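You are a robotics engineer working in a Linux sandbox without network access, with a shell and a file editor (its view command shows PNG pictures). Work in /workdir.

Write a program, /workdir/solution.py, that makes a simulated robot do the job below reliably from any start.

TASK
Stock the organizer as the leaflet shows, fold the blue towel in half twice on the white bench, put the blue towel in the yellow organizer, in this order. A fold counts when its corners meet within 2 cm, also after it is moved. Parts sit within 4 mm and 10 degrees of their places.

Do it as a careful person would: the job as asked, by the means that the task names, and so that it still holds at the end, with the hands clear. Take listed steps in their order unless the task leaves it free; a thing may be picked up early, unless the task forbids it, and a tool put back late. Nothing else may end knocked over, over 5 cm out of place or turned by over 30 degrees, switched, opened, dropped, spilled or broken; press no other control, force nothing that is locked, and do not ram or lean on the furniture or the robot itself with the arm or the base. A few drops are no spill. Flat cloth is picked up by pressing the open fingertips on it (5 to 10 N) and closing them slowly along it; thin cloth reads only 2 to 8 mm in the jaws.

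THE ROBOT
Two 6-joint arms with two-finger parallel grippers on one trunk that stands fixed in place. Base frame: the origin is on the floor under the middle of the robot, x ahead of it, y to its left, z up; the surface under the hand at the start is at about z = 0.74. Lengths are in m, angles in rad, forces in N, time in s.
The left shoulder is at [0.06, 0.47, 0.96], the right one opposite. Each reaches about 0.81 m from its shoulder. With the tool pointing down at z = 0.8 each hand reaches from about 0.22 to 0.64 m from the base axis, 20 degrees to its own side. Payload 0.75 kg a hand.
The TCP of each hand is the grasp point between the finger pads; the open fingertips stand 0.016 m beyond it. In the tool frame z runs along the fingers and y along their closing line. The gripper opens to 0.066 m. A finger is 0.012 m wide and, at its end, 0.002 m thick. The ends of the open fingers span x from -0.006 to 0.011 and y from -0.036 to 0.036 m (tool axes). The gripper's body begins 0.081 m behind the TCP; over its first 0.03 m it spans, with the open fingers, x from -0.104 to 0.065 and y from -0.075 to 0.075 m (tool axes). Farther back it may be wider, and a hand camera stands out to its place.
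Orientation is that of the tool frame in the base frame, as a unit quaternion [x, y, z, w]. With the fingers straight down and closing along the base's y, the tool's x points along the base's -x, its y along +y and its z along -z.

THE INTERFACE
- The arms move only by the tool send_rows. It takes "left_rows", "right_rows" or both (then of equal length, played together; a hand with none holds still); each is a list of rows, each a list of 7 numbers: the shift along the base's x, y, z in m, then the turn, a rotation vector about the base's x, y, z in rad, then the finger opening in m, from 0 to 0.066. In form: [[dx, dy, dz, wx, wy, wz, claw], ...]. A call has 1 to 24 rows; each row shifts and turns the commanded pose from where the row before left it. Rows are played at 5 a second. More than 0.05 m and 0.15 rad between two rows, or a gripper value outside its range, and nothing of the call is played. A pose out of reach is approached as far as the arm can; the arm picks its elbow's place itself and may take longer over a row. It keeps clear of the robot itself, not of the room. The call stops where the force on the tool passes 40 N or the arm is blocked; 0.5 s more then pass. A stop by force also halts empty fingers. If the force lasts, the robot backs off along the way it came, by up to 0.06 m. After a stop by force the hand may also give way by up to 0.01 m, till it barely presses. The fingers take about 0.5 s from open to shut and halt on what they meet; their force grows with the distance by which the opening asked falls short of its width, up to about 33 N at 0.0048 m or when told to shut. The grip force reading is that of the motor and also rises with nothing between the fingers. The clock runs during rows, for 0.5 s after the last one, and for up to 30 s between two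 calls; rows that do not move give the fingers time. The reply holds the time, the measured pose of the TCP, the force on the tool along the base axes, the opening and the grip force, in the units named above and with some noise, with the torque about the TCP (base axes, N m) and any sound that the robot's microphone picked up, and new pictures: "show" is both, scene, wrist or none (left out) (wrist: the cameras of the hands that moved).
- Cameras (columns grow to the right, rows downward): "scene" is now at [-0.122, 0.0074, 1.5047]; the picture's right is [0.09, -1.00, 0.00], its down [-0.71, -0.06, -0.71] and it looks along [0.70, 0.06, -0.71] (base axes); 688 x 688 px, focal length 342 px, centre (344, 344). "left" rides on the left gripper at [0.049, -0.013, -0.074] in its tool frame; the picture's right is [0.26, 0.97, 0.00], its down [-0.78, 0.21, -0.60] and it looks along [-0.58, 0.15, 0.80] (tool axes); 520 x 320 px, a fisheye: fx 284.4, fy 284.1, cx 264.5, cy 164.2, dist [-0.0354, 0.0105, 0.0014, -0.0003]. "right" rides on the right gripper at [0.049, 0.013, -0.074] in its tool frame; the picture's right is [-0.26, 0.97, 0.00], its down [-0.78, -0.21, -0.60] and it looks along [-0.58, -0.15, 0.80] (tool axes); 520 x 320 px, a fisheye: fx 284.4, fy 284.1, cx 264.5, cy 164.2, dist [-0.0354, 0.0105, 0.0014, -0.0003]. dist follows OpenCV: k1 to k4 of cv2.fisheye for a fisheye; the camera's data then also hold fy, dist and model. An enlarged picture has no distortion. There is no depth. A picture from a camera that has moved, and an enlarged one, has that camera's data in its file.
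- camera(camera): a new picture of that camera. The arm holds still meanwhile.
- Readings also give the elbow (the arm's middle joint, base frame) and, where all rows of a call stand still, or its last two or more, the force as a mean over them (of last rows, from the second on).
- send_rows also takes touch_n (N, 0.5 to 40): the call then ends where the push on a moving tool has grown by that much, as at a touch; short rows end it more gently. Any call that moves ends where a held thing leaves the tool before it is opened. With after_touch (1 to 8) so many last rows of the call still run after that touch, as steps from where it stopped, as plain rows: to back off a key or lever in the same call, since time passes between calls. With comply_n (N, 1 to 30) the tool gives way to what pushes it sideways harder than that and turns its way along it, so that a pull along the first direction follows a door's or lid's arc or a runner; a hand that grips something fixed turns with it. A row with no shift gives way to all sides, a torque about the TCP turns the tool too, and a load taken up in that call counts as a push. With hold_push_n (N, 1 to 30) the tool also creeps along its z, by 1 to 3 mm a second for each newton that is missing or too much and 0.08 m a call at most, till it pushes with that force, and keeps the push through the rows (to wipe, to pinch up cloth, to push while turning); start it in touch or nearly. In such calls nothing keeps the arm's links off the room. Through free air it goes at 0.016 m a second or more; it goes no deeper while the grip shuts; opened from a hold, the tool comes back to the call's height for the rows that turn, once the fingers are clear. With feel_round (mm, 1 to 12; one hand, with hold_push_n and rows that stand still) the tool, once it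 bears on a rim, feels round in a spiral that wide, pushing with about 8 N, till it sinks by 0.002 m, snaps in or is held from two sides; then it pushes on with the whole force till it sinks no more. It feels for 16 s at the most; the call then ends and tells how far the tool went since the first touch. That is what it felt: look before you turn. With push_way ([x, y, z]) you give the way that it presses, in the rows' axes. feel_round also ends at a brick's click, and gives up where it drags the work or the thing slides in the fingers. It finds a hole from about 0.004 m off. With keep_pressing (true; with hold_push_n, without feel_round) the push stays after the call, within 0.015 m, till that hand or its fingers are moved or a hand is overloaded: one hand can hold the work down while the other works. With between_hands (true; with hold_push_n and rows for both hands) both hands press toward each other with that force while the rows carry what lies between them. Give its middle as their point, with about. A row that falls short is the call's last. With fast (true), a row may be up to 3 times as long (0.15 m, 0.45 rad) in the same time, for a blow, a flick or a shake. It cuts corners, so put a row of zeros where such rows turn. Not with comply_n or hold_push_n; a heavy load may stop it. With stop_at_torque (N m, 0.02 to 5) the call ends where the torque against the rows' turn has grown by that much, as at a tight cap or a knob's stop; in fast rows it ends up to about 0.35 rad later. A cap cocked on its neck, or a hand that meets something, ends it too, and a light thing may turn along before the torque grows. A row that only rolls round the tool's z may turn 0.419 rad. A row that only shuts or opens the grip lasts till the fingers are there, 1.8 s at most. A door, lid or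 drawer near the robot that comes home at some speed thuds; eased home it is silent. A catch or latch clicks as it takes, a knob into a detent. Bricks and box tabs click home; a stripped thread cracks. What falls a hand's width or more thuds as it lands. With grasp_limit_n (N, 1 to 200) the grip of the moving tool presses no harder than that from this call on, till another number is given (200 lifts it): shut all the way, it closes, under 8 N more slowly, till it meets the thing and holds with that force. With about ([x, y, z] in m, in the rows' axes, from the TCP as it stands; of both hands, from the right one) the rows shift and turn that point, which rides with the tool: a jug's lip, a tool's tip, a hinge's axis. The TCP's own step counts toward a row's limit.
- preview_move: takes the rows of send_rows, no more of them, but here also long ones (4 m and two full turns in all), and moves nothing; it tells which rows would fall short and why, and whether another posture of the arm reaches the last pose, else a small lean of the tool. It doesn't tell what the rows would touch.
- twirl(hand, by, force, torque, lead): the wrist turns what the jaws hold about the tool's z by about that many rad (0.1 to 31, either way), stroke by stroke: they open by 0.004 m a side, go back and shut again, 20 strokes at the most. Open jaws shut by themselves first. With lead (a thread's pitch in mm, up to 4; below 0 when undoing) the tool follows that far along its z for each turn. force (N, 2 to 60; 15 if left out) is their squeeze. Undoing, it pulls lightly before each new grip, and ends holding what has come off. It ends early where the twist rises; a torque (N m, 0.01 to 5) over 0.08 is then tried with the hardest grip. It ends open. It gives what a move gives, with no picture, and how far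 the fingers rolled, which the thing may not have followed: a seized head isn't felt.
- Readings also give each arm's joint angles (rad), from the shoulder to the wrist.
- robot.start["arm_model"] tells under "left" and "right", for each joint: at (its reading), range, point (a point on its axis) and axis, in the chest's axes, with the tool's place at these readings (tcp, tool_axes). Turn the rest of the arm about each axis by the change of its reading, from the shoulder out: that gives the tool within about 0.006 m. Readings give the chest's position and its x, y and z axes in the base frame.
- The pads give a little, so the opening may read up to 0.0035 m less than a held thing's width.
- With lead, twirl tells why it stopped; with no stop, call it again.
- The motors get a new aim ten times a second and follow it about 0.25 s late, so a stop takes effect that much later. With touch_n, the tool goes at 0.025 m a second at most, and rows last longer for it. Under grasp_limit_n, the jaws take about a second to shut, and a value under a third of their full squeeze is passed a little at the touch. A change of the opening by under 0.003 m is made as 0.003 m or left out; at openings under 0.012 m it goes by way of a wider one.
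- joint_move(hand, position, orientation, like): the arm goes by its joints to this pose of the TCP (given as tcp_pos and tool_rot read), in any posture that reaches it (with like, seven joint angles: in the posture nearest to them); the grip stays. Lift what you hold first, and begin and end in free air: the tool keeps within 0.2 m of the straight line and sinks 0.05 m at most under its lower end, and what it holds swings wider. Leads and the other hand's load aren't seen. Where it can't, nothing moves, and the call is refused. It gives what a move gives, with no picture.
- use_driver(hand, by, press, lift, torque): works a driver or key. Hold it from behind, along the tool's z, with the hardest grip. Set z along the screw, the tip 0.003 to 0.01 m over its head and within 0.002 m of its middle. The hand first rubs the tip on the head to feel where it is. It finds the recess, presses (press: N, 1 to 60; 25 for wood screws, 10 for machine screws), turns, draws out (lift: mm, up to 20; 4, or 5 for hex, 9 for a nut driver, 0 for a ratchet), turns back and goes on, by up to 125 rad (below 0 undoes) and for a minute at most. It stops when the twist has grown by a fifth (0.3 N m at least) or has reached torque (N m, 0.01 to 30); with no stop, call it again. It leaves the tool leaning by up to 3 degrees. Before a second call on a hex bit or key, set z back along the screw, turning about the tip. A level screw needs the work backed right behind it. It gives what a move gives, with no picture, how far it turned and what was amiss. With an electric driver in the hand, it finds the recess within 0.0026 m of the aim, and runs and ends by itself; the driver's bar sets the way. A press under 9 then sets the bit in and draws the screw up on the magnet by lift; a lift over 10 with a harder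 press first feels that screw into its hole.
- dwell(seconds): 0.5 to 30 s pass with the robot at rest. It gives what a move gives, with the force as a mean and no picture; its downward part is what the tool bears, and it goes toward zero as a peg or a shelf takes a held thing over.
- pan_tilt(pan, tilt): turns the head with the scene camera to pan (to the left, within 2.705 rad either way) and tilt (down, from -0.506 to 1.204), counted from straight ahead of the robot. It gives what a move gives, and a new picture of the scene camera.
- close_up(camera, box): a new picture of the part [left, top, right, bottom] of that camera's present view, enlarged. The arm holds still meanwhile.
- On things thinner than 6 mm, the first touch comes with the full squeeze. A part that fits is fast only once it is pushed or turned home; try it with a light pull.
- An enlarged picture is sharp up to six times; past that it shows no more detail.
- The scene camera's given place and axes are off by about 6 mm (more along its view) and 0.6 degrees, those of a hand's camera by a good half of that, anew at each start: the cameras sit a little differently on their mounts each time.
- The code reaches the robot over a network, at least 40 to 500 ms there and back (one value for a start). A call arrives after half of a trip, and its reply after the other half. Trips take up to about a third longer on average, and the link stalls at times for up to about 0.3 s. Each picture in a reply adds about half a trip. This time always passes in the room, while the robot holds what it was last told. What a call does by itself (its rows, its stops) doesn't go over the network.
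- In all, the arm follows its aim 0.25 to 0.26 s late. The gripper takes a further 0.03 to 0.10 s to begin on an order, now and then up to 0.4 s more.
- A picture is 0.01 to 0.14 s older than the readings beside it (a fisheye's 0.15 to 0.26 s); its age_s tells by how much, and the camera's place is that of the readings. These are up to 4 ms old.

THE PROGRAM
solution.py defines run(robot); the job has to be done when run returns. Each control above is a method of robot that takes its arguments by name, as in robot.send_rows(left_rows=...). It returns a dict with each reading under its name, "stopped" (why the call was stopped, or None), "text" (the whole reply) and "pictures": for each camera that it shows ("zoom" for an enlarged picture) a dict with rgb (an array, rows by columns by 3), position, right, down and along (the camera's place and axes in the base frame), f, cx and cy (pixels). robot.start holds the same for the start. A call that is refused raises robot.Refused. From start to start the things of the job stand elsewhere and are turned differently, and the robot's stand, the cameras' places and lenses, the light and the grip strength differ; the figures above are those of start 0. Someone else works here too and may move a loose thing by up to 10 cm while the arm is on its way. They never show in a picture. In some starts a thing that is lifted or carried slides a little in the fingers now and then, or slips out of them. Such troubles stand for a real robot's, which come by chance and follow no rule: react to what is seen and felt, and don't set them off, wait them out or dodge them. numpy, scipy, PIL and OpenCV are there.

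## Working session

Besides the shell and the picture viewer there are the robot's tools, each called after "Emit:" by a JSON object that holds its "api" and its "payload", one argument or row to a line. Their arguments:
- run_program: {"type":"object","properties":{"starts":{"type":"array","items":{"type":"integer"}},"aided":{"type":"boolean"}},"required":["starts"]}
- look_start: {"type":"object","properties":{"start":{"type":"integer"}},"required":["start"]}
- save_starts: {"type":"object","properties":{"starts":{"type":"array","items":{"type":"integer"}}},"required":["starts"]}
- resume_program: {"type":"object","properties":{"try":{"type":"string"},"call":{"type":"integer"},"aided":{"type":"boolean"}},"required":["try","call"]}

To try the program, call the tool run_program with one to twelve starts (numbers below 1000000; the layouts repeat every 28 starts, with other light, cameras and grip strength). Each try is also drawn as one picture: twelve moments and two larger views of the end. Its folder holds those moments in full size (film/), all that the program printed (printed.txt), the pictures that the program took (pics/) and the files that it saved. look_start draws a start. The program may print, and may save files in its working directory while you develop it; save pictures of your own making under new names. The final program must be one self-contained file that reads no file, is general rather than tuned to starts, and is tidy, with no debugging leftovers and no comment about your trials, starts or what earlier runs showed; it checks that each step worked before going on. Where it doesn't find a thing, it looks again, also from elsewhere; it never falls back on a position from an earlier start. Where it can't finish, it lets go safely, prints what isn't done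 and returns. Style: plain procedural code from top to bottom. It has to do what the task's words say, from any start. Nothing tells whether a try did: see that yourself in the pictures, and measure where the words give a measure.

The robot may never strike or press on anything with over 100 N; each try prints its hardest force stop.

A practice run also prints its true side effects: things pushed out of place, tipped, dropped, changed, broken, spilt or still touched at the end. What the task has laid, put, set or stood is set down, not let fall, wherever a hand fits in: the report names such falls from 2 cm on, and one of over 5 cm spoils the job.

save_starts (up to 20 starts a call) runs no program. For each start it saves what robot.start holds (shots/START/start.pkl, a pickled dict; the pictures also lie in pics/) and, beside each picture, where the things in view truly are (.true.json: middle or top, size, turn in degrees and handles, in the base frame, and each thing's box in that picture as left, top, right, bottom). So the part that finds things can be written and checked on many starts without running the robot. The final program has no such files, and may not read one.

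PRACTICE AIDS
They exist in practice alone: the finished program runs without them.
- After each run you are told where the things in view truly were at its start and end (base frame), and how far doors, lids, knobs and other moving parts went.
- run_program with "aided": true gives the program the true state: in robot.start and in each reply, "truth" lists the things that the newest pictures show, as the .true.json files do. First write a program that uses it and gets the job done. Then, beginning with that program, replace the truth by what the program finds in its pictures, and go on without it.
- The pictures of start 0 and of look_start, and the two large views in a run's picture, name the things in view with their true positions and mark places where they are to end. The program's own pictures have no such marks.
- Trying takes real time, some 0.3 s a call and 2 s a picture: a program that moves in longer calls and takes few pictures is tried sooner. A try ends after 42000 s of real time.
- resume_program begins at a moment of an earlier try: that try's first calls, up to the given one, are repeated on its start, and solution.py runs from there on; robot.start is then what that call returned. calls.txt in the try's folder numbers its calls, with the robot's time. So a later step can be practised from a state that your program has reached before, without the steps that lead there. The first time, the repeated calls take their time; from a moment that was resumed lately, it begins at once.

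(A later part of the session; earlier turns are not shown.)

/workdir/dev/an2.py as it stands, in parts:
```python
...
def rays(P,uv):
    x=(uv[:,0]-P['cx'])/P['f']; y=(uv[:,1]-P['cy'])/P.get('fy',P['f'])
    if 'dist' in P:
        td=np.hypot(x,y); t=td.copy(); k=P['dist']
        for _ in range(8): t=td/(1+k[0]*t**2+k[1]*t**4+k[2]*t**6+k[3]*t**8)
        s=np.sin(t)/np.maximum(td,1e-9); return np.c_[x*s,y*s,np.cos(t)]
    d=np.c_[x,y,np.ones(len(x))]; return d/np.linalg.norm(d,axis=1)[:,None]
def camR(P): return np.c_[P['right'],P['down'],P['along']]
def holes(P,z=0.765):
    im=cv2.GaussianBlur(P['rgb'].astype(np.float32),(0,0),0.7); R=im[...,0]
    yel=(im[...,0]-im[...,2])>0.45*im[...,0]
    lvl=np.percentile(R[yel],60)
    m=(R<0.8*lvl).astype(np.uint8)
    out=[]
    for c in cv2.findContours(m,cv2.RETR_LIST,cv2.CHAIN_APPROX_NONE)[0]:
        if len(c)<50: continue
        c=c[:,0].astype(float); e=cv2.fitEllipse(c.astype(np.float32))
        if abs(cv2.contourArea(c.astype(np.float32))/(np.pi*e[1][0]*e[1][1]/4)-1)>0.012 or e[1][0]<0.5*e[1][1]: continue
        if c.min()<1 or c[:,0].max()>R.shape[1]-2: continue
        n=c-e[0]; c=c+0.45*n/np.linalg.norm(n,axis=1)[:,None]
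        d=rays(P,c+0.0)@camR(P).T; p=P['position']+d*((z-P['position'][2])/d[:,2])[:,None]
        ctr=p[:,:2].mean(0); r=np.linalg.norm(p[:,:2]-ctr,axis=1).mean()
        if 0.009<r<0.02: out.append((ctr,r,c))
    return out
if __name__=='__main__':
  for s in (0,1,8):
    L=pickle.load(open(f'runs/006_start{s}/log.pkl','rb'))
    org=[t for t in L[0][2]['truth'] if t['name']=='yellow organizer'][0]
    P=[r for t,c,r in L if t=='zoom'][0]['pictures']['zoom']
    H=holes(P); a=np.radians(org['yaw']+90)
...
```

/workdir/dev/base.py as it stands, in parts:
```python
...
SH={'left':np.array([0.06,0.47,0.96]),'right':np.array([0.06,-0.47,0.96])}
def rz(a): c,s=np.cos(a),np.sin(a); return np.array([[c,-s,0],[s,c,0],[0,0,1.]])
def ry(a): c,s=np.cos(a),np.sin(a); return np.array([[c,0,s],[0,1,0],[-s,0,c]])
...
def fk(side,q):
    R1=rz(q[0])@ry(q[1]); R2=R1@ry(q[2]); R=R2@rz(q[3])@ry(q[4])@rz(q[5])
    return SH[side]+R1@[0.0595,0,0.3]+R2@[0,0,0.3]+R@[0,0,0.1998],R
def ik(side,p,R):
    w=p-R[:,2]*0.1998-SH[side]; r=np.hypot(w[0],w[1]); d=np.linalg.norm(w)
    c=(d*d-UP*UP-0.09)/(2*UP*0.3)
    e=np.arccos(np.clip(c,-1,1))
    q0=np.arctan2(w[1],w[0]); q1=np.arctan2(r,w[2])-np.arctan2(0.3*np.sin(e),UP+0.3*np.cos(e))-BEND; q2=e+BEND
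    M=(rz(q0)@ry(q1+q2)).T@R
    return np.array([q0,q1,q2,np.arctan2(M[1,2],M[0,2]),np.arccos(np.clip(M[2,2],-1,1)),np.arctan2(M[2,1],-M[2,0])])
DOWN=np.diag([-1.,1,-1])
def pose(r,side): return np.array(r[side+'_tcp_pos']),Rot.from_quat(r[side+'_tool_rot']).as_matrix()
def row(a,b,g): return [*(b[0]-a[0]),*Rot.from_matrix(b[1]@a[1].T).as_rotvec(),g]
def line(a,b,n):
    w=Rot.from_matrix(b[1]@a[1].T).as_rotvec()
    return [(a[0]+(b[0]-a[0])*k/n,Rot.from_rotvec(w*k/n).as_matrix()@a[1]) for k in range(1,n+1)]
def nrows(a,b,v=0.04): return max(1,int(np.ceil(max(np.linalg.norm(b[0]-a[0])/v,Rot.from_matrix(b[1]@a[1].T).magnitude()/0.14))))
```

```bash
cd /workdir; cat > dev/an3.py <<'E'
exec(open('dev/an2.py').read().split("if __name__")[0])
def proj(P,X,pos=None,R=None):
    c=(X-(P['position'] if pos is None else pos))@(camR(P) if R is None else R)
    if 'dist' in P:
        r=np.hypot(c[:,0],c[:,1]); t=np.arctan2(r,c[:,2]); k=P['dist']
        s=t*(1+k[0]*t**2+k[1]*t**4+k[2]*t**6+k[3]*t**8)/np.maximum(r,1e-9)
    else: s=1/c[:,2]
    return np.c_[P['cx']+P['f']*c[:,0]*s,P['cy']+P.get('fy',P['f'])*c[:,1]*s]
from scipy.ndimage import map_coordinates
HC=np.array([[x,y,0] for x in (-0.130,-0.077) for y in np.arange(-0.1,0.11,0.04)]); HR=np.repeat([0.012,0.0145],6)
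th=np.arange(32)*2*np.pi/32; U=np.c_[np.cos(th),np.sin(th),0*th]
def fit(P,c,a,ZT=0.764,free=False):
    im=cv2.GaussianBlur(P['rgb'].astype(np.float32),(0,0),0.8); ch=im[...,0]
    C=HC@rz(a).T+[c[0],c[1],ZT]
    H=holes(P,ZT)
    pos=P['position'].copy(); R=camR(P)
    if len(H)<4: return None
    pts=np.array([h[0] for h in H]); rs=np.array([h[1] for h in H]); best=None
    for dx in np.arange(-0.024,0.025,0.002):
        for dy in np.arange(-0.019,0.02,0.002):
            D=np.linalg.norm(pts[:,None]+[dx,dy]-C[None,:,:2],axis=2); sc=np.minimum(D.min(1),0.01).sum()
            if best is None or sc<best[0]: best=(sc,D.argmin(1))
    idx=best[1]
    def res(x):
        Rr=Rot.from_rotvec(x[3:6]).as_matrix()@R; pp=pos+x[:3]; o=[]
        for (ct,r,cc),i in zip(H,idx):
            d=rays(P,cc)@Rr.T; p=pp+d*((ZT-pp[2])/d[:,2])[:,None]
            o.append(np.linalg.norm(p[:,:2]-C[i,:2],axis=1)-HR[i]-x[6+(i>5)])
        return np.concatenate(o)*1e3
    s=least_squares(res,np.zeros(8),loss='soft_l1',f_scale=0.3); x=s.x
    return pos+x[:3],Rot.from_rotvec(x[3:6]).as_matrix()@R,x,len(H),np.sqrt(np.mean(s.fun**2))
if __name__=='__main__':
  for s in (0,1,8):
    L=pickle.load(open(f'runs/006_start{s}/log.pkl','rb'))
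    org=[t for t in L[0][2]['truth'] if t['name']=='yellow organizer'][0]; a=np.radians(org['yaw']+90)
    P=[r for t,c,r in L if t=='zoom'][0]['pictures']['zoom']
    print('scene',s,fit(P,org['centre'],a)[2]*1e3)
    for t,c,r in L:
        if t!='calpic': continue
        P=r['pictures']['right']; o=fit(P,org['centre'],a)
        if o is None: continue
        p,R=pose(r,'right'); dR=Rot.from_rotvec(o[2][3:6]).as_matrix()
        tcp=o[0]+dR@(p-P['position']); q=ik('right',p,R); qt=ik('right',tcp,dR@R)
        print(np.round(q,2),'dtcp',np.round((tcp-p)*1e3,1),'rot',np.degrees(o[2][3:6]),'dq',np.round((qt-q)*1e3).astype(int),o[2][6:]*1e3,o[3],round(o[4],2))
E
python3 dev/an3.py
```

```text
scene 0 [-6.77 -2.68  2.33  1.05 -4.42  7.53 -0.18 -0.05]
[0.95 1.1  0.28 0.   1.75 0.95] dtcp [5.2 3.  6.5] rot [ 2.74  2.6  -1.02] dq [-26  34 -85  67  39   8] [-0.3  -0.14] 5 0.26
[0.93 0.79 0.79 0.   1.6  0.93] dtcp [3.3 2.  6.7] rot [ 3.04  2.05 -1.4 ] dq [-25  -4 -14  61  -3   0] [-0.31 -0.04] 7 0.3
[0.98 0.93 0.68 0.01 1.54 0.29] dtcp [2.  2.8 7.2] rot [ 3.16  2.66 -1.5 ] dq [-24  -5 -13  70  -1   0] [-0.17 -0.15] 6 0.23
[ 1.01  0.89  0.82  0.02  1.48 -0.38] dtcp [-0.3  2.7  8.1] rot [ 3.09  2.9  -1.84] dq [-23 -16   6  72  -8  -1] [-0.06  0.05] 9 0.27
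scene 1 [ 8.29  1.22 -8.43  4.57 -3.1   5.28 -0.2  -0.06]
[ 0.94  0.81  0.83 -0.    1.5   0.94] dtcp [ 6.4 -8.9 -4.3] rot [-1.06  2.74  1.88] dq [-28  33 -46  26  58 -62] [-0.54 -0.22] 5 0.26
[ 0.91  0.74  1.2  -0.01  1.23  0.91] dtcp [ 5.2 -9.7 -3.3] rot [-0.94  2.49  1.52] dq [-28  19 -22  22  44 -62] [-0.53 -0.02] 5 0.2
[ 0.93  0.61  1.1  -0.01  1.47  0.93] dtcp [ 5.8 -9.  -3.2] rot [-0.74  2.85  1.88] dq [-31  21 -24  28  44 -67] [-0.48 -0.01] 7 0.26
[0.97 0.75 1.02 0.   1.38 0.27] dtcp [ 5.4 -7.6 -3.2] rot [-0.94  2.62  1.74] dq [-26  25 -35  27  50 -61] [-0.17 -0.05] 5 0.2
[ 1.01  0.73  1.11  0.02  1.33 -0.39] dtcp [ 4.4 -6.4 -2.6] rot [-1.39  2.84  1.61] dq [-23  30 -45  26  64 -56] [-0.09  0.24] 7 0.28
[ 0.89  0.56  1.4  -0.02  1.21  1.59] dtcp [  4.6 -10.9  -3.1] rot [-0.93  2.69  1.36] dq [-31  15 -13  24  40 -65] [-0.35 -0.06] 4 0.21
scene 8 [-0.75  4.61  2.16 -3.21 -0.48  4.3  -0.16 -0.  ]
[0.98 0.93 0.67 0.01 1.54 0.29] dtcp [ 1.2  6.3 -2.6] rot [ 1.55  0.11 -4.61] dq [ -1  10 -10  16 -23  78] [-0.17 -0.09] 6 0.23
[ 1.01  0.9   0.81  0.02  1.48 -0.38] dtcp [-1.8  5.1 -2.2] rot [ 1.61  0.12 -4.76] dq [  1  -8  22  20 -40  80] [-0.17  0.09] 11 0.29
```

```bash
cd /workdir
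cat > dev/motion.py <<'E'
ARM={}
LOG=[]
def band(q):
    reach=0.306*np.sin(q[1]+BEND)+0.3*np.sin(q[1]+q[2])+0.2*np.sin(q[1]+q[2]+q[4])
    return np.array([0.004,np.interp(reach,[0.3,0.45,0.55],[0.013,0.022,0.025]),0.012,0.005,0.008,0.003])
def note(r):
    for h in SH:
        if h+'_tcp_pos' in r:
            ARM.setdefault(h,{'lag':np.zeros(6),'grip':0.066}).update(pose=pose(r,h),force=np.array(r[h+'_wrist_force']),width=r[h+'_grip_width'])
    if 'truth' in r: ARM['truth']=r['truth']
    return r
def play(robot,h,path,grip=None,**kw):
    a=ARM[h]
    grips=np.broadcast_to(a['grip'] if grip is None else grip,len(path))
    for i in range(0,len(path),24):
        q0=q=ik(h,*a['pose']); lag=a['lag']; c=fk(h,q+lag*band(q)); rows=[]
        for P,g in zip(path[i:i+24],grips[i:i+24]):
            n=ik(h,*P); lag=np.clip(lag+(n-q)/0.002,-1,1); q=n
            d=fk(h,q+lag*band(q)); rows.append(row(c,d,float(g))); c=d
        last=i+24>=len(path)
        r=note(getattr(robot,'send_rows')(**{h+'_rows':rows},**(kw if last else {})))
        a['lag']=lag; a['grip']=float(g)
        if r['stopped']: print('stopped',r['stopped']); break
    return r
def go(robot,h,p,R,grip=None,v=0.03,**kw):
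    T=(np.array(p,float),R); a=ARM[h]['pose']
    n=max(1,int(np.ceil(max(np.linalg.norm(T[0]-a[0])/v,Rot.from_matrix(R@a[1].T).magnitude()/0.1))))
    return play(robot,h,line(a,T,n),grip,**kw)
def tool(yaw,tilt=0): return rz(yaw)@ry(-tilt)@DOWN
def zoom_at(robot,P,X,size):
    v=np.array(X)-P['position']; z=v@P['along']; u=P['cx']+P['f']*(v@P['right'])/z; w=P['cy']+P['f']*(v@P['down'])/z; s=size/2*P['f']/z
    return note(robot.close_up(camera='scene',box=[int(max(u-s,0)),int(max(w-s,0)),int(min(u+s,688)),int(min(w+s,688))]))
def towel(): return [t for t in ARM['truth'] if t['name']=='blue towel'][0]
def outward(h,p,yaw=None):
    d=np.array(p)-SH[h]; az=np.arctan2(d[1],d[0])
    for tilt in np.arange(0,1.3,0.02):
        R=tool(az,tilt)
        if np.linalg.norm(d-R[:,2]*0.2)<0.585: break
    return R
E
cat dev/base.py dev/motion.py - > solution.py <<'E'
def run(robot):
    t0=time.time()
    s=note(robot.start); h='left'
    sc=note(robot.pan_tilt(pan=0.5,tilt=0.75))['pictures']['scene']
    T=towel(); c=np.array(T['own_corners'][3]); m=np.array(T['centre'])
    d=m-c; d[2]=0; d/=np.linalg.norm(d); g=c+0.03*d; g[2]=0.74
    R=outward(h,g+[0,0,0.01])
    def say(t,r): print(t,r['time'],r['left_tcp_pos'],r['left_wrist_force'],r['left_grip_width'],r['stopped'])
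    say('hover',go(robot,h,g+[0,0,0.1],R,0.035))
    for k in range(2):
        r=go(robot,h,g+[0,0,0.04],R,0.035,v=0.015); print('err',np.round((ARM[h]['pose'][0]-g-[0,0,0.04])*1e3,1))
    say('touch',go(robot,h,g+[0,0,0.0],R,v=0.005,touch_n=3,show='wrist'))
    r=note(robot.send_rows(left_rows=[[0,0,0,0,0,0,0.035]]*4+[[0,0,0,0,0,0,w] for w in np.linspace(0.03,0,7)]+[[0]*7]*2,hold_push_n=7,show='wrist')); say('pinch',r); print(r['text'].split('truth')[0][-300:])
    ARM[h]['grip']=0
    zoom_at(robot,sc,m,0.45)
    say('lift',go(robot,h,g+[-0.02,0,0.1],R,show='wrist'))
    zoom_at(robot,sc,m,0.45)
    top=np.array([0.47,0.45,1.2]); R=tool(0,0.5)
    say('hang',go(robot,h,top,R))
    zoom_at(robot,sc,top-[0,0,0.22],0.6); print(towel())
    a=np.array([0.55,0.45,1.12]); b=np.array([0.30,0.45,0.77])
    go(robot,h,a,R); go(robot,h,b,tool(0,0))
    say('laid',go(robot,h,b+[0,0,0.0],tool(0,0),0.05))
    go(robot,h,[0.2,0.75,0.95],tool(0.5,0))
    zoom_at(robot,sc,[0.45,0.45,0.74],0.55); print(towel())
    print('real',time.time()-t0)
E
```

```text
(no output)
```

Emit:
{"api": "run_program", "payload": {
  "starts": [0,1,3,8],
  "aided": true
}}

```text
start 0: the program crashed; ended at 15 s after 8 calls; force stops 0; side effects: shop towel is still touched; picture: runs/007_start0/film.png
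truly, at the start (base frame, m): yellow organizer middle [0.462, 0.026, 0.755], turned -81.0 degrees; brass pipe nipple middle [0.318, -0.196, 0.759], turned -177.0 degrees; brass pipe nipple middle [0.632, -0.241, 0.765], turned 127.0 degrees; brass pipe nipple middle [0.553, -0.187, 0.772], turned 106.0 degrees; brass pipe nipple middle [0.576, -0.286, 0.778], turned -31.0 degrees; brass pipe nipple middle [0.661, -0.173, 0.784], turned -54.0 degrees; brass pipe nipple middle [0.438, -0.279, 0.791], turned -87.0 degrees; black pipe nipple middle [0.552, -0.35, 0.759], turned -84.0 degrees; black pipe nipple middle [0.343, -0.355, 0.765], turned -179.0 degrees; black pipe nipple middle [0.451, -0.177, 0.772], turned -65.0 degrees; black pipe nipple middle [0.296, -0.277, 0.778], turned 66.0 degrees; black pipe nipple middle [0.35, -0.257, 0.784], turned 119.0 degrees; black pipe nipple middle [0.504, -0.215, 0.791], turned 176.0 degrees; blue towel middle [0.475, 0.37, 0.755], its own corners [[0.439, 0.372, 0.741], [0.402, 0.289, 0.764], [0.508, 0.244, 0.741], [0.585, 0.468, 0.741]], 36% lying open; white bench top [0.595, 0.215, 0.74], turned -90.0 degrees; yellow organizer top [0.516, 0.034, 0.744], turned -81.0 degrees
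truly, at the end (base frame, m): yellow organizer middle [0.462, 0.026, 0.755], turned -81.0 degrees; brass pipe nipple middle [0.318, -0.196, 0.759], turned -177.0 degrees; brass pipe nipple middle [0.632, -0.241, 0.765], turned 127.0 degrees; brass pipe nipple middle [0.553, -0.187, 0.772], turned 106.0 degrees; brass pipe nipple middle [0.576, -0.286, 0.778], turned -31.0 degrees; brass pipe nipple middle [0.661, -0.173, 0.784], turned -54.0 degrees; brass pipe nipple middle [0.438, -0.279, 0.791], turned -87.0 degrees; black pipe nipple middle [0.552, -0.35, 0.759], turned -84.0 degrees; black pipe nipple middle [0.343, -0.355, 0.765], turned -179.0 degrees; black pipe nipple middle [0.451, -0.177, 0.772], turned -65.0 degrees; black pipe nipple middle [0.296, -0.277, 0.778], turned 66.0 degrees; black pipe nipple middle [0.35, -0.257, 0.784], turned 119.0 degrees; black pipe nipple middle [0.504, -0.215, 0.791], turned 176.0 degrees; blue towel middle [0.476, 0.37, 0.755], its own corners [[0.439, 0.372, 0.741], [0.402, 0.29, 0.763], [0.508, 0.244, 0.741], [0.591, 0.46, 0.741]], 36% lying open; white bench top [0.595, 0.215, 0.74], turned -90.0 degrees; yellow organizer top [0.516, 0.034, 0.744], turned -81.0 degrees
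hover 5.4 [0.5591, 0.4496, 0.8323] [-17.2, 0.8, 1.0] 0.035 None
err [-5.  -2.2 -4.1]
err [2.5 1.  2.8]
stopped stopped in row 2 (left hand): the force on the tool changed by as much as was asked; the commanded pose now lies on the row's line, as far along as the tool got
touch 9.4 [0.563, 0.4492, 0.7769] [-10.3, 1.0, -1.3] 0.035 stopped in row 2 (left hand): the force on the tool changed by as much as was asked; the commanded pose now lies on the row's line, as far along as the tool got
pinch 13.7 [0.5704, 0.4488, 0.7578] [-15.4, 0.2, 10.2] 0.0 None
 angles: [0.911, 0.316, 0.0, 1.168, 0.0, 1.667, 0.906]
right_elbow: [0.152, -0.352, 1.227]
left joints allow a turn about the tool's z of: [2.967, -2.967]
chest position: [-0.0001, 0.0, 0.96]
chest axes: [[1.0, 0.0, 0.0002], [0.0, 1.0, 0.0001], [-0.0002, -0.0001, 1.0]]
head pan, tilt: [0.499, 0.749]
Traceback (most recent call last):
  File "solution.py", line 78, in run
    say('lift',go(robot,h,g+[-0.02,0,0.1],R,show='wrist'))
               ~~^^^^^^^^^^^^^^^^^^^^^^^^^^^^^^^^^^^^^^^^
  File "solution.py", line 51, in go
    return play(robot,h,line(a,T,n),grip,**kw)
  File "solution.py", line 44, in play
    r=note(getattr(robot,'send_rows')(**{h+'_rows':rows},**(kw if last else {})))
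           ~~~~~~~~~~~~~~~~~~~~~~~~~~^^^^^^^^^^^^^^^^^^^^^^^^^^^^^^^^^^^^^^^^^^^
Refused: row 1 steps farther than a row can; nothing moved

start 1: the program crashed; ended at 15 s after 8 calls; force stops 0; side effects: shop towel is still touched; picture: runs/007_start1/film.png
truly, at the start (base frame, m): yellow organizer middle [0.446, -0.05, 0.755], turned -85.0 degrees; brass pipe nipple middle [0.336, -0.472, 0.759], turned 51.0 degrees; brass pipe nipple middle [0.516, -0.472, 0.765], turned -138.0 degrees; brass pipe nipple middle [0.331, -0.346, 0.772], turned -148.0 degrees; brass pipe nipple middle [0.554, -0.382, 0.778], turned -109.0 degrees; brass pipe nipple middle [0.467, -0.331, 0.784], turned -79.0 degrees; brass pipe nipple middle [0.523, -0.337, 0.791], turned -104.0 degrees; black pipe nipple middle [0.323, -0.417, 0.759], turned 140.0 degrees; black pipe nipple middle [0.461, -0.405, 0.765], turned -107.0 degrees; black pipe nipple middle [0.614, -0.409, 0.772], turned -130.0 degrees; black pipe nipple middle [0.602, -0.286, 0.778], turned -171.0 degrees; black pipe nipple middle [0.404, -0.255, 0.784], turned 164.0 degrees; black pipe nipple middle [0.399, -0.379, 0.791], turned -154.0 degrees; blue towel middle [0.504, 0.28, 0.757], its own corners [[0.467, 0.289, 0.741], [0.41, 0.219, 0.771], [0.48, 0.223, 0.769], [0.613, 0.371, 0.741]], 29% lying open; white bench top [0.595, 0.115, 0.74], turned -90.0 degrees; yellow organizer top [0.501, -0.045, 0.744], turned -85.0 degrees
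truly, at the end (base frame, m): yellow organizer middle [0.446, -0.05, 0.755], turned -85.0 degrees; brass pipe nipple middle [0.336, -0.472, 0.759], turned 51.0 degrees; brass pipe nipple middle [0.516, -0.472, 0.765], turned -138.0 degrees; brass pipe nipple middle [0.331, -0.346, 0.772], turned -148.0 degrees; brass pipe nipple middle [0.554, -0.382, 0.778], turned -109.0 degrees; brass pipe nipple middle [0.467, -0.331, 0.784], turned -79.0 degrees; brass pipe nipple middle [0.523, -0.337, 0.791], turned -104.0 degrees; black pipe nipple middle [0.323, -0.417, 0.759], turned 140.0 degrees; black pipe nipple middle [0.461, -0.405, 0.765], turned -107.0 degrees; black pipe nipple middle [0.614, -0.409, 0.772], turned -130.0 degrees; black pipe nipple middle [0.602, -0.286, 0.778], turned -171.0 degrees; black pipe nipple middle [0.404, -0.255, 0.784], turned 164.0 degrees; black pipe nipple middle [0.399, -0.379, 0.791], turned -154.0 degrees; blue towel middle [0.505, 0.281, 0.757], its own corners [[0.467, 0.289, 0.741], [0.41, 0.219, 0.771], [0.482, 0.223, 0.762], [0.614, 0.372, 0.741]], 30% lying open; white bench top [0.595, 0.115, 0.74], turned -90.0 degrees; yellow organizer top [0.501, -0.045, 0.744], turned -85.0 degrees
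hover 5.6 [0.5835, 0.3551, 0.8301] [-18.9, 4.0, -0.1] 0.035 None
err [-4.2 -2.1 -1.1]
err [2.5 2.1 3.3]
stopped stopped in row 2 (left hand): the force on the tool changed by as much as was asked; the commanded pose now lies on the row's line, as far along as the tool got
touch 9.4 [0.5926, 0.3542, 0.778] [4.2, -1.5, -2.1] 0.035 stopped in row 2 (left hand): the force on the tool changed by as much as was asked; the commanded pose now lies on the row's line, as far along as the tool got
pinch 14.1 [0.5992, 0.3533, 0.7578] [-7.8, 2.3, 12.4] 0.0 None
s: [0.66, 0.271, 0.0, 1.45, 0.002, 1.433, 0.66]
right_elbow: [0.1692, -0.386, 1.2329]
left joints allow a turn about the tool's z of: [2.967, -2.967]
chest position: [-0.0002, -0.0002, 0.9601]
chest axes: [[1.0, 0.0, 0.0002], [0.0, 1.0, 0.0001], [-0.0002, -0.0001, 1.0]]
head pan, tilt: [0.497, 0.75]
Traceback (most recent call last):
  File "solution.py", line 78, in run
    say('lift',go(robot,h,g+[-0.02,0,0.1],R,show='wrist'))
               ~~^^^^^^^^^^^^^^^^^^^^^^^^^^^^^^^^^^^^^^^^
  File "solution.py", line 51, in go
    return play(robot,h,line(a,T,n),grip,**kw)
  File "solution.py", line 44, in play
    r=note(getattr(robot,'send_rows')(**{h+'_rows':rows},**(kw if last else {})))
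           ~~~~~~~~~~~~~~~~~~~~~~~~~~^^^^^^^^^^^^^^^^^^^^^^^^^^^^^^^^^^^^^^^^^^^
Refused: row 1 steps farther than a row can; nothing moved

start 3: the program ran to its end; ended at 28 s after 16 calls; force stops 0; side effects: none; picture: runs/007_start3/film.png
truly, at the start (base frame, m): yellow organizer middle [0.454, 0.026, 0.755], turned -97.0 degrees; brass pipe nipple middle [0.612, -0.342, 0.759], turned -51.0 degrees; brass pipe nipple middle [0.526, -0.206, 0.765], turned -89.0 degrees; brass pipe nipple middle [0.437, -0.463, 0.772], turned 41.0 degrees; brass pipe nipple middle [0.469, -0.266, 0.778], turned -14.0 degrees; brass pipe nipple middle [0.562, -0.349, 0.784], turned -77.0 degrees; brass pipe nipple middle [0.322, -0.283, 0.791], turned -83.0 degrees; black pipe nipple middle [0.282, -0.424, 0.759], turned -104.0 degrees; black pipe nipple middle [0.622, -0.466, 0.765], turned -30.0 degrees; black pipe nipple middle [0.497, -0.489, 0.772], turned 43.0 degrees; black pipe nipple middle [0.578, -0.289, 0.778], turned 92.0 degrees; black pipe nipple middle [0.479, -0.374, 0.784], turned -3.0 degrees; black pipe nipple middle [0.708, -0.415, 0.791], turned 74.0 degrees; blue towel middle [0.442, 0.368, 0.759], its own corners [[0.412, 0.346, 0.741], [0.407, 0.279, 0.771], [0.415, 0.29, 0.766], [0.477, 0.482, 0.741]], 27% lying open; white bench top [0.595, 0.115, 0.74], turned -90.0 degrees; yellow organizer top [0.508, 0.019, 0.744], turned -97.0 degrees
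truly, at the end (base frame, m): yellow organizer middle [0.454, 0.026, 0.755], turned -97.0 degrees; brass pipe nipple middle [0.612, -0.342, 0.759], turned -51.0 degrees; brass pipe nipple middle [0.526, -0.206, 0.765], turned -89.0 degrees; brass pipe nipple middle [0.437, -0.463, 0.772], turned 41.0 degrees; brass pipe nipple middle [0.469, -0.266, 0.778], turned -14.0 degrees; brass pipe nipple middle [0.562, -0.349, 0.784], turned -77.0 degrees; brass pipe nipple middle [0.322, -0.283, 0.791], turned -83.0 degrees; black pipe nipple middle [0.282, -0.424, 0.759], turned -104.0 degrees; black pipe nipple middle [0.622, -0.466, 0.765], turned -30.0 degrees; black pipe nipple middle [0.497, -0.489, 0.772], turned 43.0 degrees; black pipe nipple middle [0.578, -0.289, 0.778], turned 92.0 degrees; black pipe nipple middle [0.479, -0.374, 0.784], turned -3.0 degrees; black pipe nipple middle [0.708, -0.415, 0.791], turned 74.0 degrees; blue towel middle [0.417, 0.408, 0.754], its own corners [[0.431, 0.463, 0.741], [0.566, 0.389, 0.741], [0.515, 0.46, 0.741], [0.28, 0.457, 0.751]], 41% lying open; white bench top [0.595, 0.115, 0.74], turned -90.0 degrees; yellow organizer top [0.508, 0.019, 0.744], turned -97.0 degrees
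hover 5.3 [0.4646, 0.4553, 0.8394] [-11.5, -0.2, 2.6] 0.035 None
err [-5.3 -0.5 -1. ]
err [3.2 0.4 0.7]
stopped stopped in row 2 (left hand): the force on the tool changed by as much as was asked; the commanded pose now lies on the row's line, as far along as the tool got
touch 8.7 [0.4708, 0.4534, 0.7776] [0.6, 0.4, -3.6] 0.035 stopped in row 2 (left hand): the force on the tool changed by as much as was asked; the commanded pose now lies on the row's line, as far along as the tool got
pinch 13.5 [0.4777, 0.4531, 0.7573] [-1.0, -0.8, 14.6] 0.0016 None
0.531, 0.108, 0.0, 1.721, -0.002, 1.323, 0.527]
right_elbow: [0.1391, -0.4241, 1.252]
left joints allow a turn about the tool's z of: [2.967, -2.967]
chest position: [-0.0001, -0.0003, 0.9599]
chest axes: [[1.0, 0.0, 0.0003], [0.0, 1.0, 0.0002], [-0.0003, -0.0002, 1.0]]
head pan, tilt: [0.497, 0.75]
lift 14.9 [0.4486, 0.4535, 0.8369] [13.0, -1.3, -5.1] 0.0016 None
hang 18.2 [0.4791, 0.4511, 1.2009] [-11.7, 1.1, -12.2] 0.0016 None
{'name': 'blue towel', 'centre': [0.475, 0.445, 1.008], 'corners': [[0.399, 0.432, 0.919], [0.459, 0.353, 0.882], [0.532, 0.495, 0.937], [0.494, 0.539, 0.938]], 'top_z': 1.192, 'own_corners': [[0.47, 0.448, 0.93], [0.502, 0.394, 0.815], [0.513, 0.452, 0.927], [0.477, 0.47, 1.136]], 'lies_open': 0.15}
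laid 24.7 [0.3056, 0.4471, 0.7695] [-6.9, 0.1, 6.5] 0.0498 None
{'name': 'blue towel', 'centre': [0.417, 0.408, 0.754], 'corners': [[0.253, 0.463, 0.741], [0.31, 0.364, 0.756], [0.559, 0.336, 0.755], [0.496, 0.5, 0.746]], 'top_z': 0.789, 'own_corners': [[0.431, 0.463, 0.741], [0.566, 0.389, 0.741], [0.515, 0.46, 0.741], [0.28, 0.457, 0.751]], 'lies_open': 0.41}
real 157.94025182724

start 8: the program crashed; ended at 13 s after 8 calls; force stops 0; side effects: shop towel is still touched; picture: runs/007_start8/film.png
truly, at the start (base frame, m): yellow organizer middle [0.463, 0.069, 0.755], turned -90.0 degrees; brass pipe nipple middle [0.351, -0.344, 0.759], turned -5.0 degrees; brass pipe nipple middle [0.392, -0.268, 0.765], turned 15.0 degrees; brass pipe nipple middle [0.575, -0.324, 0.772], turned -14.0 degrees; brass pipe nipple middle [0.585, -0.185, 0.778], turned -59.0 degrees; brass pipe nipple middle [0.66, -0.266, 0.784], turned -92.0 degrees; brass pipe nipple middle [0.402, -0.135, 0.791], turned -70.0 degrees; black pipe nipple middle [0.542, -0.383, 0.759], turned -26.0 degrees; black pipe nipple middle [0.44, -0.207, 0.765], turned 59.0 degrees; black pipe nipple middle [0.319, -0.215, 0.772], turned -148.0 degrees; black pipe nipple middle [0.31, -0.29, 0.778], turned -125.0 degrees; black pipe nipple middle [0.387, -0.215, 0.784], turned 111.0 degrees; black pipe nipple middle [0.578, -0.233, 0.791], turned -139.0 degrees; blue towel middle [0.55, 0.379, 0.755], its own corners [[0.518, 0.353, 0.741], [0.513, 0.286, 0.771], [0.61, 0.261, 0.741], [0.599, 0.508, 0.741]], 34% lying open; white bench top [0.595, 0.215, 0.74], turned -90.0 degrees; yellow organizer top [0.518, 0.069, 0.744], turned -90.0 degrees
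truly, at the end (base frame, m): yellow organizer middle [0.463, 0.069, 0.755], turned -90.0 degrees; brass pipe nipple middle [0.351, -0.344, 0.759], turned -5.0 degrees; brass pipe nipple middle [0.392, -0.268, 0.765], turned 15.0 degrees; brass pipe nipple middle [0.575, -0.324, 0.772], turned -14.0 degrees; brass pipe nipple middle [0.585, -0.185, 0.778], turned -59.0 degrees; brass pipe nipple middle [0.66, -0.266, 0.784], turned -92.0 degrees; brass pipe nipple middle [0.402, -0.135, 0.791], turned -70.0 degrees; black pipe nipple middle [0.542, -0.383, 0.759], turned -26.0 degrees; black pipe nipple middle [0.44, -0.207, 0.765], turned 59.0 degrees; black pipe nipple middle [0.319, -0.215, 0.772], turned -148.0 degrees; black pipe nipple middle [0.31, -0.29, 0.778], turned -125.0 degrees; black pipe nipple middle [0.387, -0.215, 0.784], turned 111.0 degrees; black pipe nipple middle [0.578, -0.233, 0.791], turned -139.0 degrees; blue towel middle [0.55, 0.379, 0.755], its own corners [[0.518, 0.353, 0.741], [0.513, 0.286, 0.771], [0.61, 0.261, 0.741], [0.601, 0.504, 0.741]], 34% lying open; white bench top [0.595, 0.215, 0.74], turned -90.0 degrees; yellow organizer top [0.518, 0.069, 0.744], turned -90.0 degrees
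hover 4.7 [0.5842, 0.4811, 0.8312] [-21.2, -0.2, 0.2] 0.0351 None
err [-3.8 -2.1 -2.2]
err [ 1.5  0.9 -0.2]
stopped stopped in row 2 (left hand): the force on the tool changed by as much as was asked; the commanded pose now lies on the row's line, as far along as the tool got
touch 8.4 [0.5906, 0.4813, 0.7778] [-17.7, -0.4, -0.1] 0.0351 stopped in row 2 (left hand): the force on the tool changed by as much as was asked; the commanded pose now lies on the row's line, as far along as the tool got
pinch 12.2 [0.5969, 0.4824, 0.7579] [-16.1, -1.2, 11.4] 0.0 None
s: [0.955, 0.515, 0.0, 1.044, 0.0, 1.597, 0.951]
right_elbow: [0.175, -0.307, 1.192]
left joints allow a turn about the tool's z of: [2.967, -2.967]
chest position: [-0.0002, -0.0003, 0.9599]
chest axes: [[1.0, 0.0, 0.0002], [0.0, 1.0, 0.0001], [-0.0002, -0.0001, 1.0]]
head pan, tilt: [0.497, 0.752]
Traceback (most recent call last):
  File "solution.py", line 78, in run
    say('lift',go(robot,h,g+[-0.02,0,0.1],R,show='wrist'))
               ~~^^^^^^^^^^^^^^^^^^^^^^^^^^^^^^^^^^^^^^^^
  File "solution.py", line 51, in go
    return play(robot,h,line(a,T,n),grip,**kw)
  File "solution.py", line 44, in play
    r=note(getattr(robot,'send_rows')(**{h+'_rows':rows},**(kw if last else {})))
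           ~~~~~~~~~~~~~~~~~~~~~~~~~~^^^^^^^^^^^^^^^^^^^^^^^^^^^^^^^^^^^^^^^^^^^
Refused: row 1 steps farther than a row can; nothing moved
```

```bash
cd /workdir; cat > dev/mont.py <<'E'
import sys,glob,cv2,numpy as np
# mont.py out cols size file...
out,cols,size=sys.argv[1],int(sys.argv[2]),int(sys.argv[3]); fs=sys.argv[4:]
ims=[]
for f in fs:
    im=cv2.imread(f); s=size/max(im.shape[:2]); im=cv2.resize(im,None,fx=s,fy=s,interpolation=cv2.INTER_AREA)
    cv2.putText(im,f.split('/')[-3][-7:]+' '+f.split('/')[-1][:-4] if f.count('/')>1 else f,(4,14),0,0.45,(0,0,255),1); ims.append(im)
H=max(i.shape[0] for i in ims)
T=[]
for im in ims:
    t=np.zeros((H,size,3),np.uint8); t[:im.shape[0],:im.shape[1]]=im[:H,:size]; T.append(t)
while len(T)%cols: T.append(T[0]*0)
cv2.imwrite(out,np.vstack([np.hstack(T[i:i+cols]) for i in range(0,len(T),cols)]))
E
ls runs/007_start3/pics/*.png | tr '\n' ' '; python3 dev/mont.py view/a.png 3 500 $(ls runs/007_start3/pics/*.png | tail -7) $(ls runs/007_start0/pics/*.png | tail -2)
```

```text
runs/007_start3/pics/000_left.png runs/007_start3/pics/000_right.png runs/007_start3/pics/000_scene.png runs/007_start3/pics/001_scene.png runs/007_start3/pics/006_left.png runs/007_start3/pics/007_left.png runs/007_start3/pics/009_zoom.png runs/007_start3/pics/010_left.png runs/007_start3/pics/011_zoom.png runs/007_start3/pics/013_zoom.png runs/007_start3/pics/020_zoom.png 
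```

View /workdir/view/a.png

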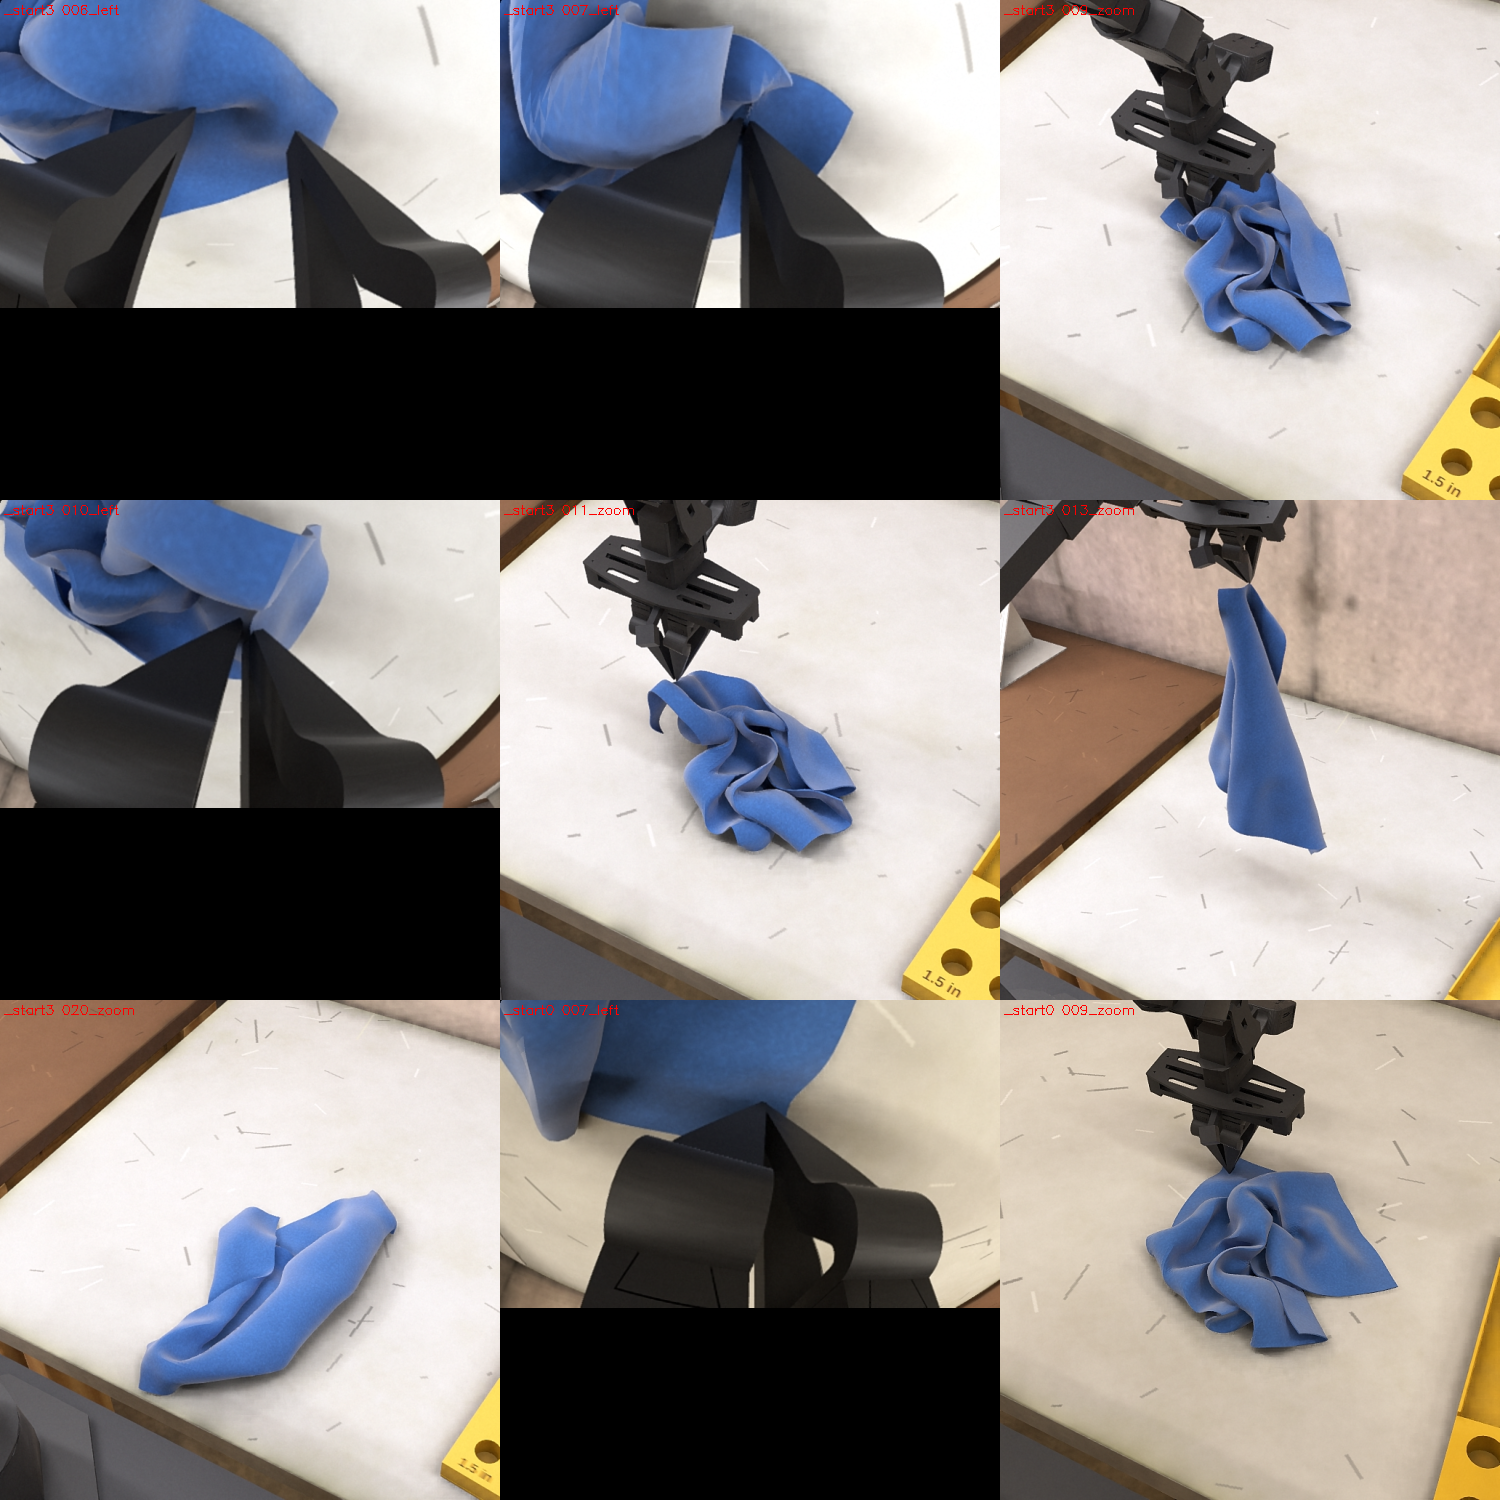

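```bash
cd /workdir
python3 - <<'E'
import pickle,numpy as np
for s in range(0,28,3):
    st=pickle.load(open(f'/workdir/shots/{s}/start.pkl','rb')); P=st['pictures']
    print(s,P['scene']['position'],P['scene']['f'],st['head pan, tilt'],[(P[h]['f'],P[h]['fy'],P[h]['cx'],P[h]['cy']) for h in ('left','right')],st['left_tcp_pos'],st['right_tcp_pos'])
E
cat dev/base.py dev/motion.py - > solution.py <<'E'
def run(robot):
    s=robot.start
    cmd={h:pose(s,h) for h in SH}
    def send(tag,paths,g=0.066,**kw):
        a={}
        for h,P in paths.items():
            a[h+'_rows']=[row(x,y,g) for x,y in zip([cmd[h]]+P[:-1],P)]; cmd[h]=P[-1]
        r=robot.send_rows(**a,**kw); LOG.append((tag,dict(cmd),r)); return r
    def go(tag,T,**kw):
        n=max(nrows(cmd[h],T[h]) for h in T)
        return send(tag,{h:line(cmd[h],T[h],n) for h in T},**kw)
    def hold(tag,**kw): return send(tag,{h:[cmd[h]] for h in SH},**kw)
    LOG.append(('start',dict(cmd),s))
    go('park',{'left':(np.array([0.15,0.8,1.05]),tool(1.0)),'right':(np.array([0.15,-0.8,1.05]),tool(-1.0))})
    r=robot.pan_tilt(pan=0.08,tilt=0.85); LOG.append(('scene',None,r)); sc=r['pictures']['scene']
    for y in (0.5,0.05,-0.38): LOG.append(('map',None,zoom_at(robot,sc,[0.52,y,0.74],0.62)))
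    for g,(rad,az,z,yaw,tilt) in enumerate(((0.3,0,0.93,0,0),(0.45,0,0.93,0,0),(0.53,0.1,0.91,0.8,0),(0.5,0.35,0.93,-0.8,0),(0.42,0.5,0.9,0.5,0),(0.33,0.45,0.9,1.5,0),(0.35,0.1,0.91,-1.2,0),(0.62,0.15,0.93,0.15,0.45),(0.55,0.3,0.95,0.6,0.3),(0.45,0.2,0.95,0.2,-0.4),(0.45,0,0.93,0,0))):
        T={h:(np.array([0.06+rad*np.cos(az),sg*(0.47-rad*np.sin(az)),z]),tool(-sg*yaw,tilt)) for h,sg in (('left',1),('right',-1))}
        go('mv',T); hold('cal',show='wrist')
    for g in (0.066,0.03):
        hold('g',g=g)
        for h in SH: LOG.append(('fing'+h+str(g),None,robot.close_up(camera=h,box=[140,20,390,200])))
    X=np.array([0.42,0.3,0.95]); v=X-sc['position']; v/=np.linalg.norm(v); az=np.arctan2(v[1],v[0]); tilt=np.arcsin(v[2])*0.5
    R=tool(az,tilt)
    for k in range(2):
        go('mv',{'left':(X,R@rz(k*np.pi/2))},g=0.04); hold('side',g=0.04)
        LOG.append(('sidepic',None,zoom_at(robot,sc,X-R[:,2]*0.06,0.26)))
    for t,c,r in LOG: r.pop('text',None)
    pickle.dump(LOG,open('log.pkl','wb'))
E
```

```text
0 [-0.122   0.0074  1.5047] 342.5 [0.087, 0.787] [(284.4, 284.1, 264.5, 164.2), (284.4, 284.1, 264.5, 164.2)] [0.3176, 0.1568, 1.0261] [0.3343, -0.1173, 1.0527]
3 [-0.1256 -0.0042  1.4987] 299.7 [-0.051, 0.859] [(284.4, 284.1, 264.5, 164.2), (284.4, 284.1, 264.5, 164.2)] [0.2788, 0.0811, 1.0666] [0.3881, -0.2783, 0.9752]
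6 [-0.1292 -0.0018  1.4937] 264.4 [-0.023, 0.923] [(284.4, 284.1, 264.5, 164.2), (284.4, 284.1, 264.5, 164.2)] [0.3254, 0.1397, 1.0402] [0.3098, -0.7333, 1.0061]
9 [-0.1171 -0.0071  1.514 ] 318.9 [-0.079, 0.682] [(284.4, 284.1, 264.5, 164.2), (284.4, 284.1, 264.5, 164.2)] [0.3249, 0.1423, 1.0651] [0.3801, -0.175, 0.9867]
12 [-0.133  -0.005   1.4894] 275.1 [-0.066, 0.979] [(284.4, 284.1, 264.5, 164.2), (284.4, 284.1, 264.5, 164.2)] [0.3353, 0.114, 0.9858] [0.4028, -0.2154, 0.9795]
15 [-0.1209 -0.0089  1.5069] 298.4 [-0.103, 0.763] [(284.4, 284.1, 264.5, 164.2), (284.4, 284.1, 264.5, 164.2)] [0.341, 0.0965, 1.0298] [0.4419, -0.251, 0.9786]
18 [-0.1354 -0.003   1.4865] 311.3 [-0.042, 1.019] [(284.4, 284.1, 264.5, 164.2), (284.4, 284.1, 264.5, 164.2)] [0.3898, 0.1507, 0.9541] [0.3302, -0.1276, 1.0102]
21 [-0.1308  0.0077  1.4922] 262.4 [0.101, 0.942] [(284.4, 284.1, 264.5, 164.2), (284.4, 284.1, 264.5, 164.2)] [0.3944, 0.231, 1.0318] [0.3509, -0.6875, 1.0168]
24 [-0.129  -0.0113  1.495 ] 315.3 [-0.141, 0.906] [(284.4, 284.1, 264.5, 164.2), (284.4, 284.1, 264.5, 164.2)] [0.341, 0.0948, 0.9927] [0.3153, -0.1616, 1.0709]
27 [-0.1311 -0.002   1.4914] 289.3 [-0.026, 0.953] [(284.4, 284.1, 264.5, 164.2), (284.4, 284.1, 264.5, 164.2)] [0.2726, 0.0981, 1.0647] [0.3805, -0.2719, 0.9888]
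```

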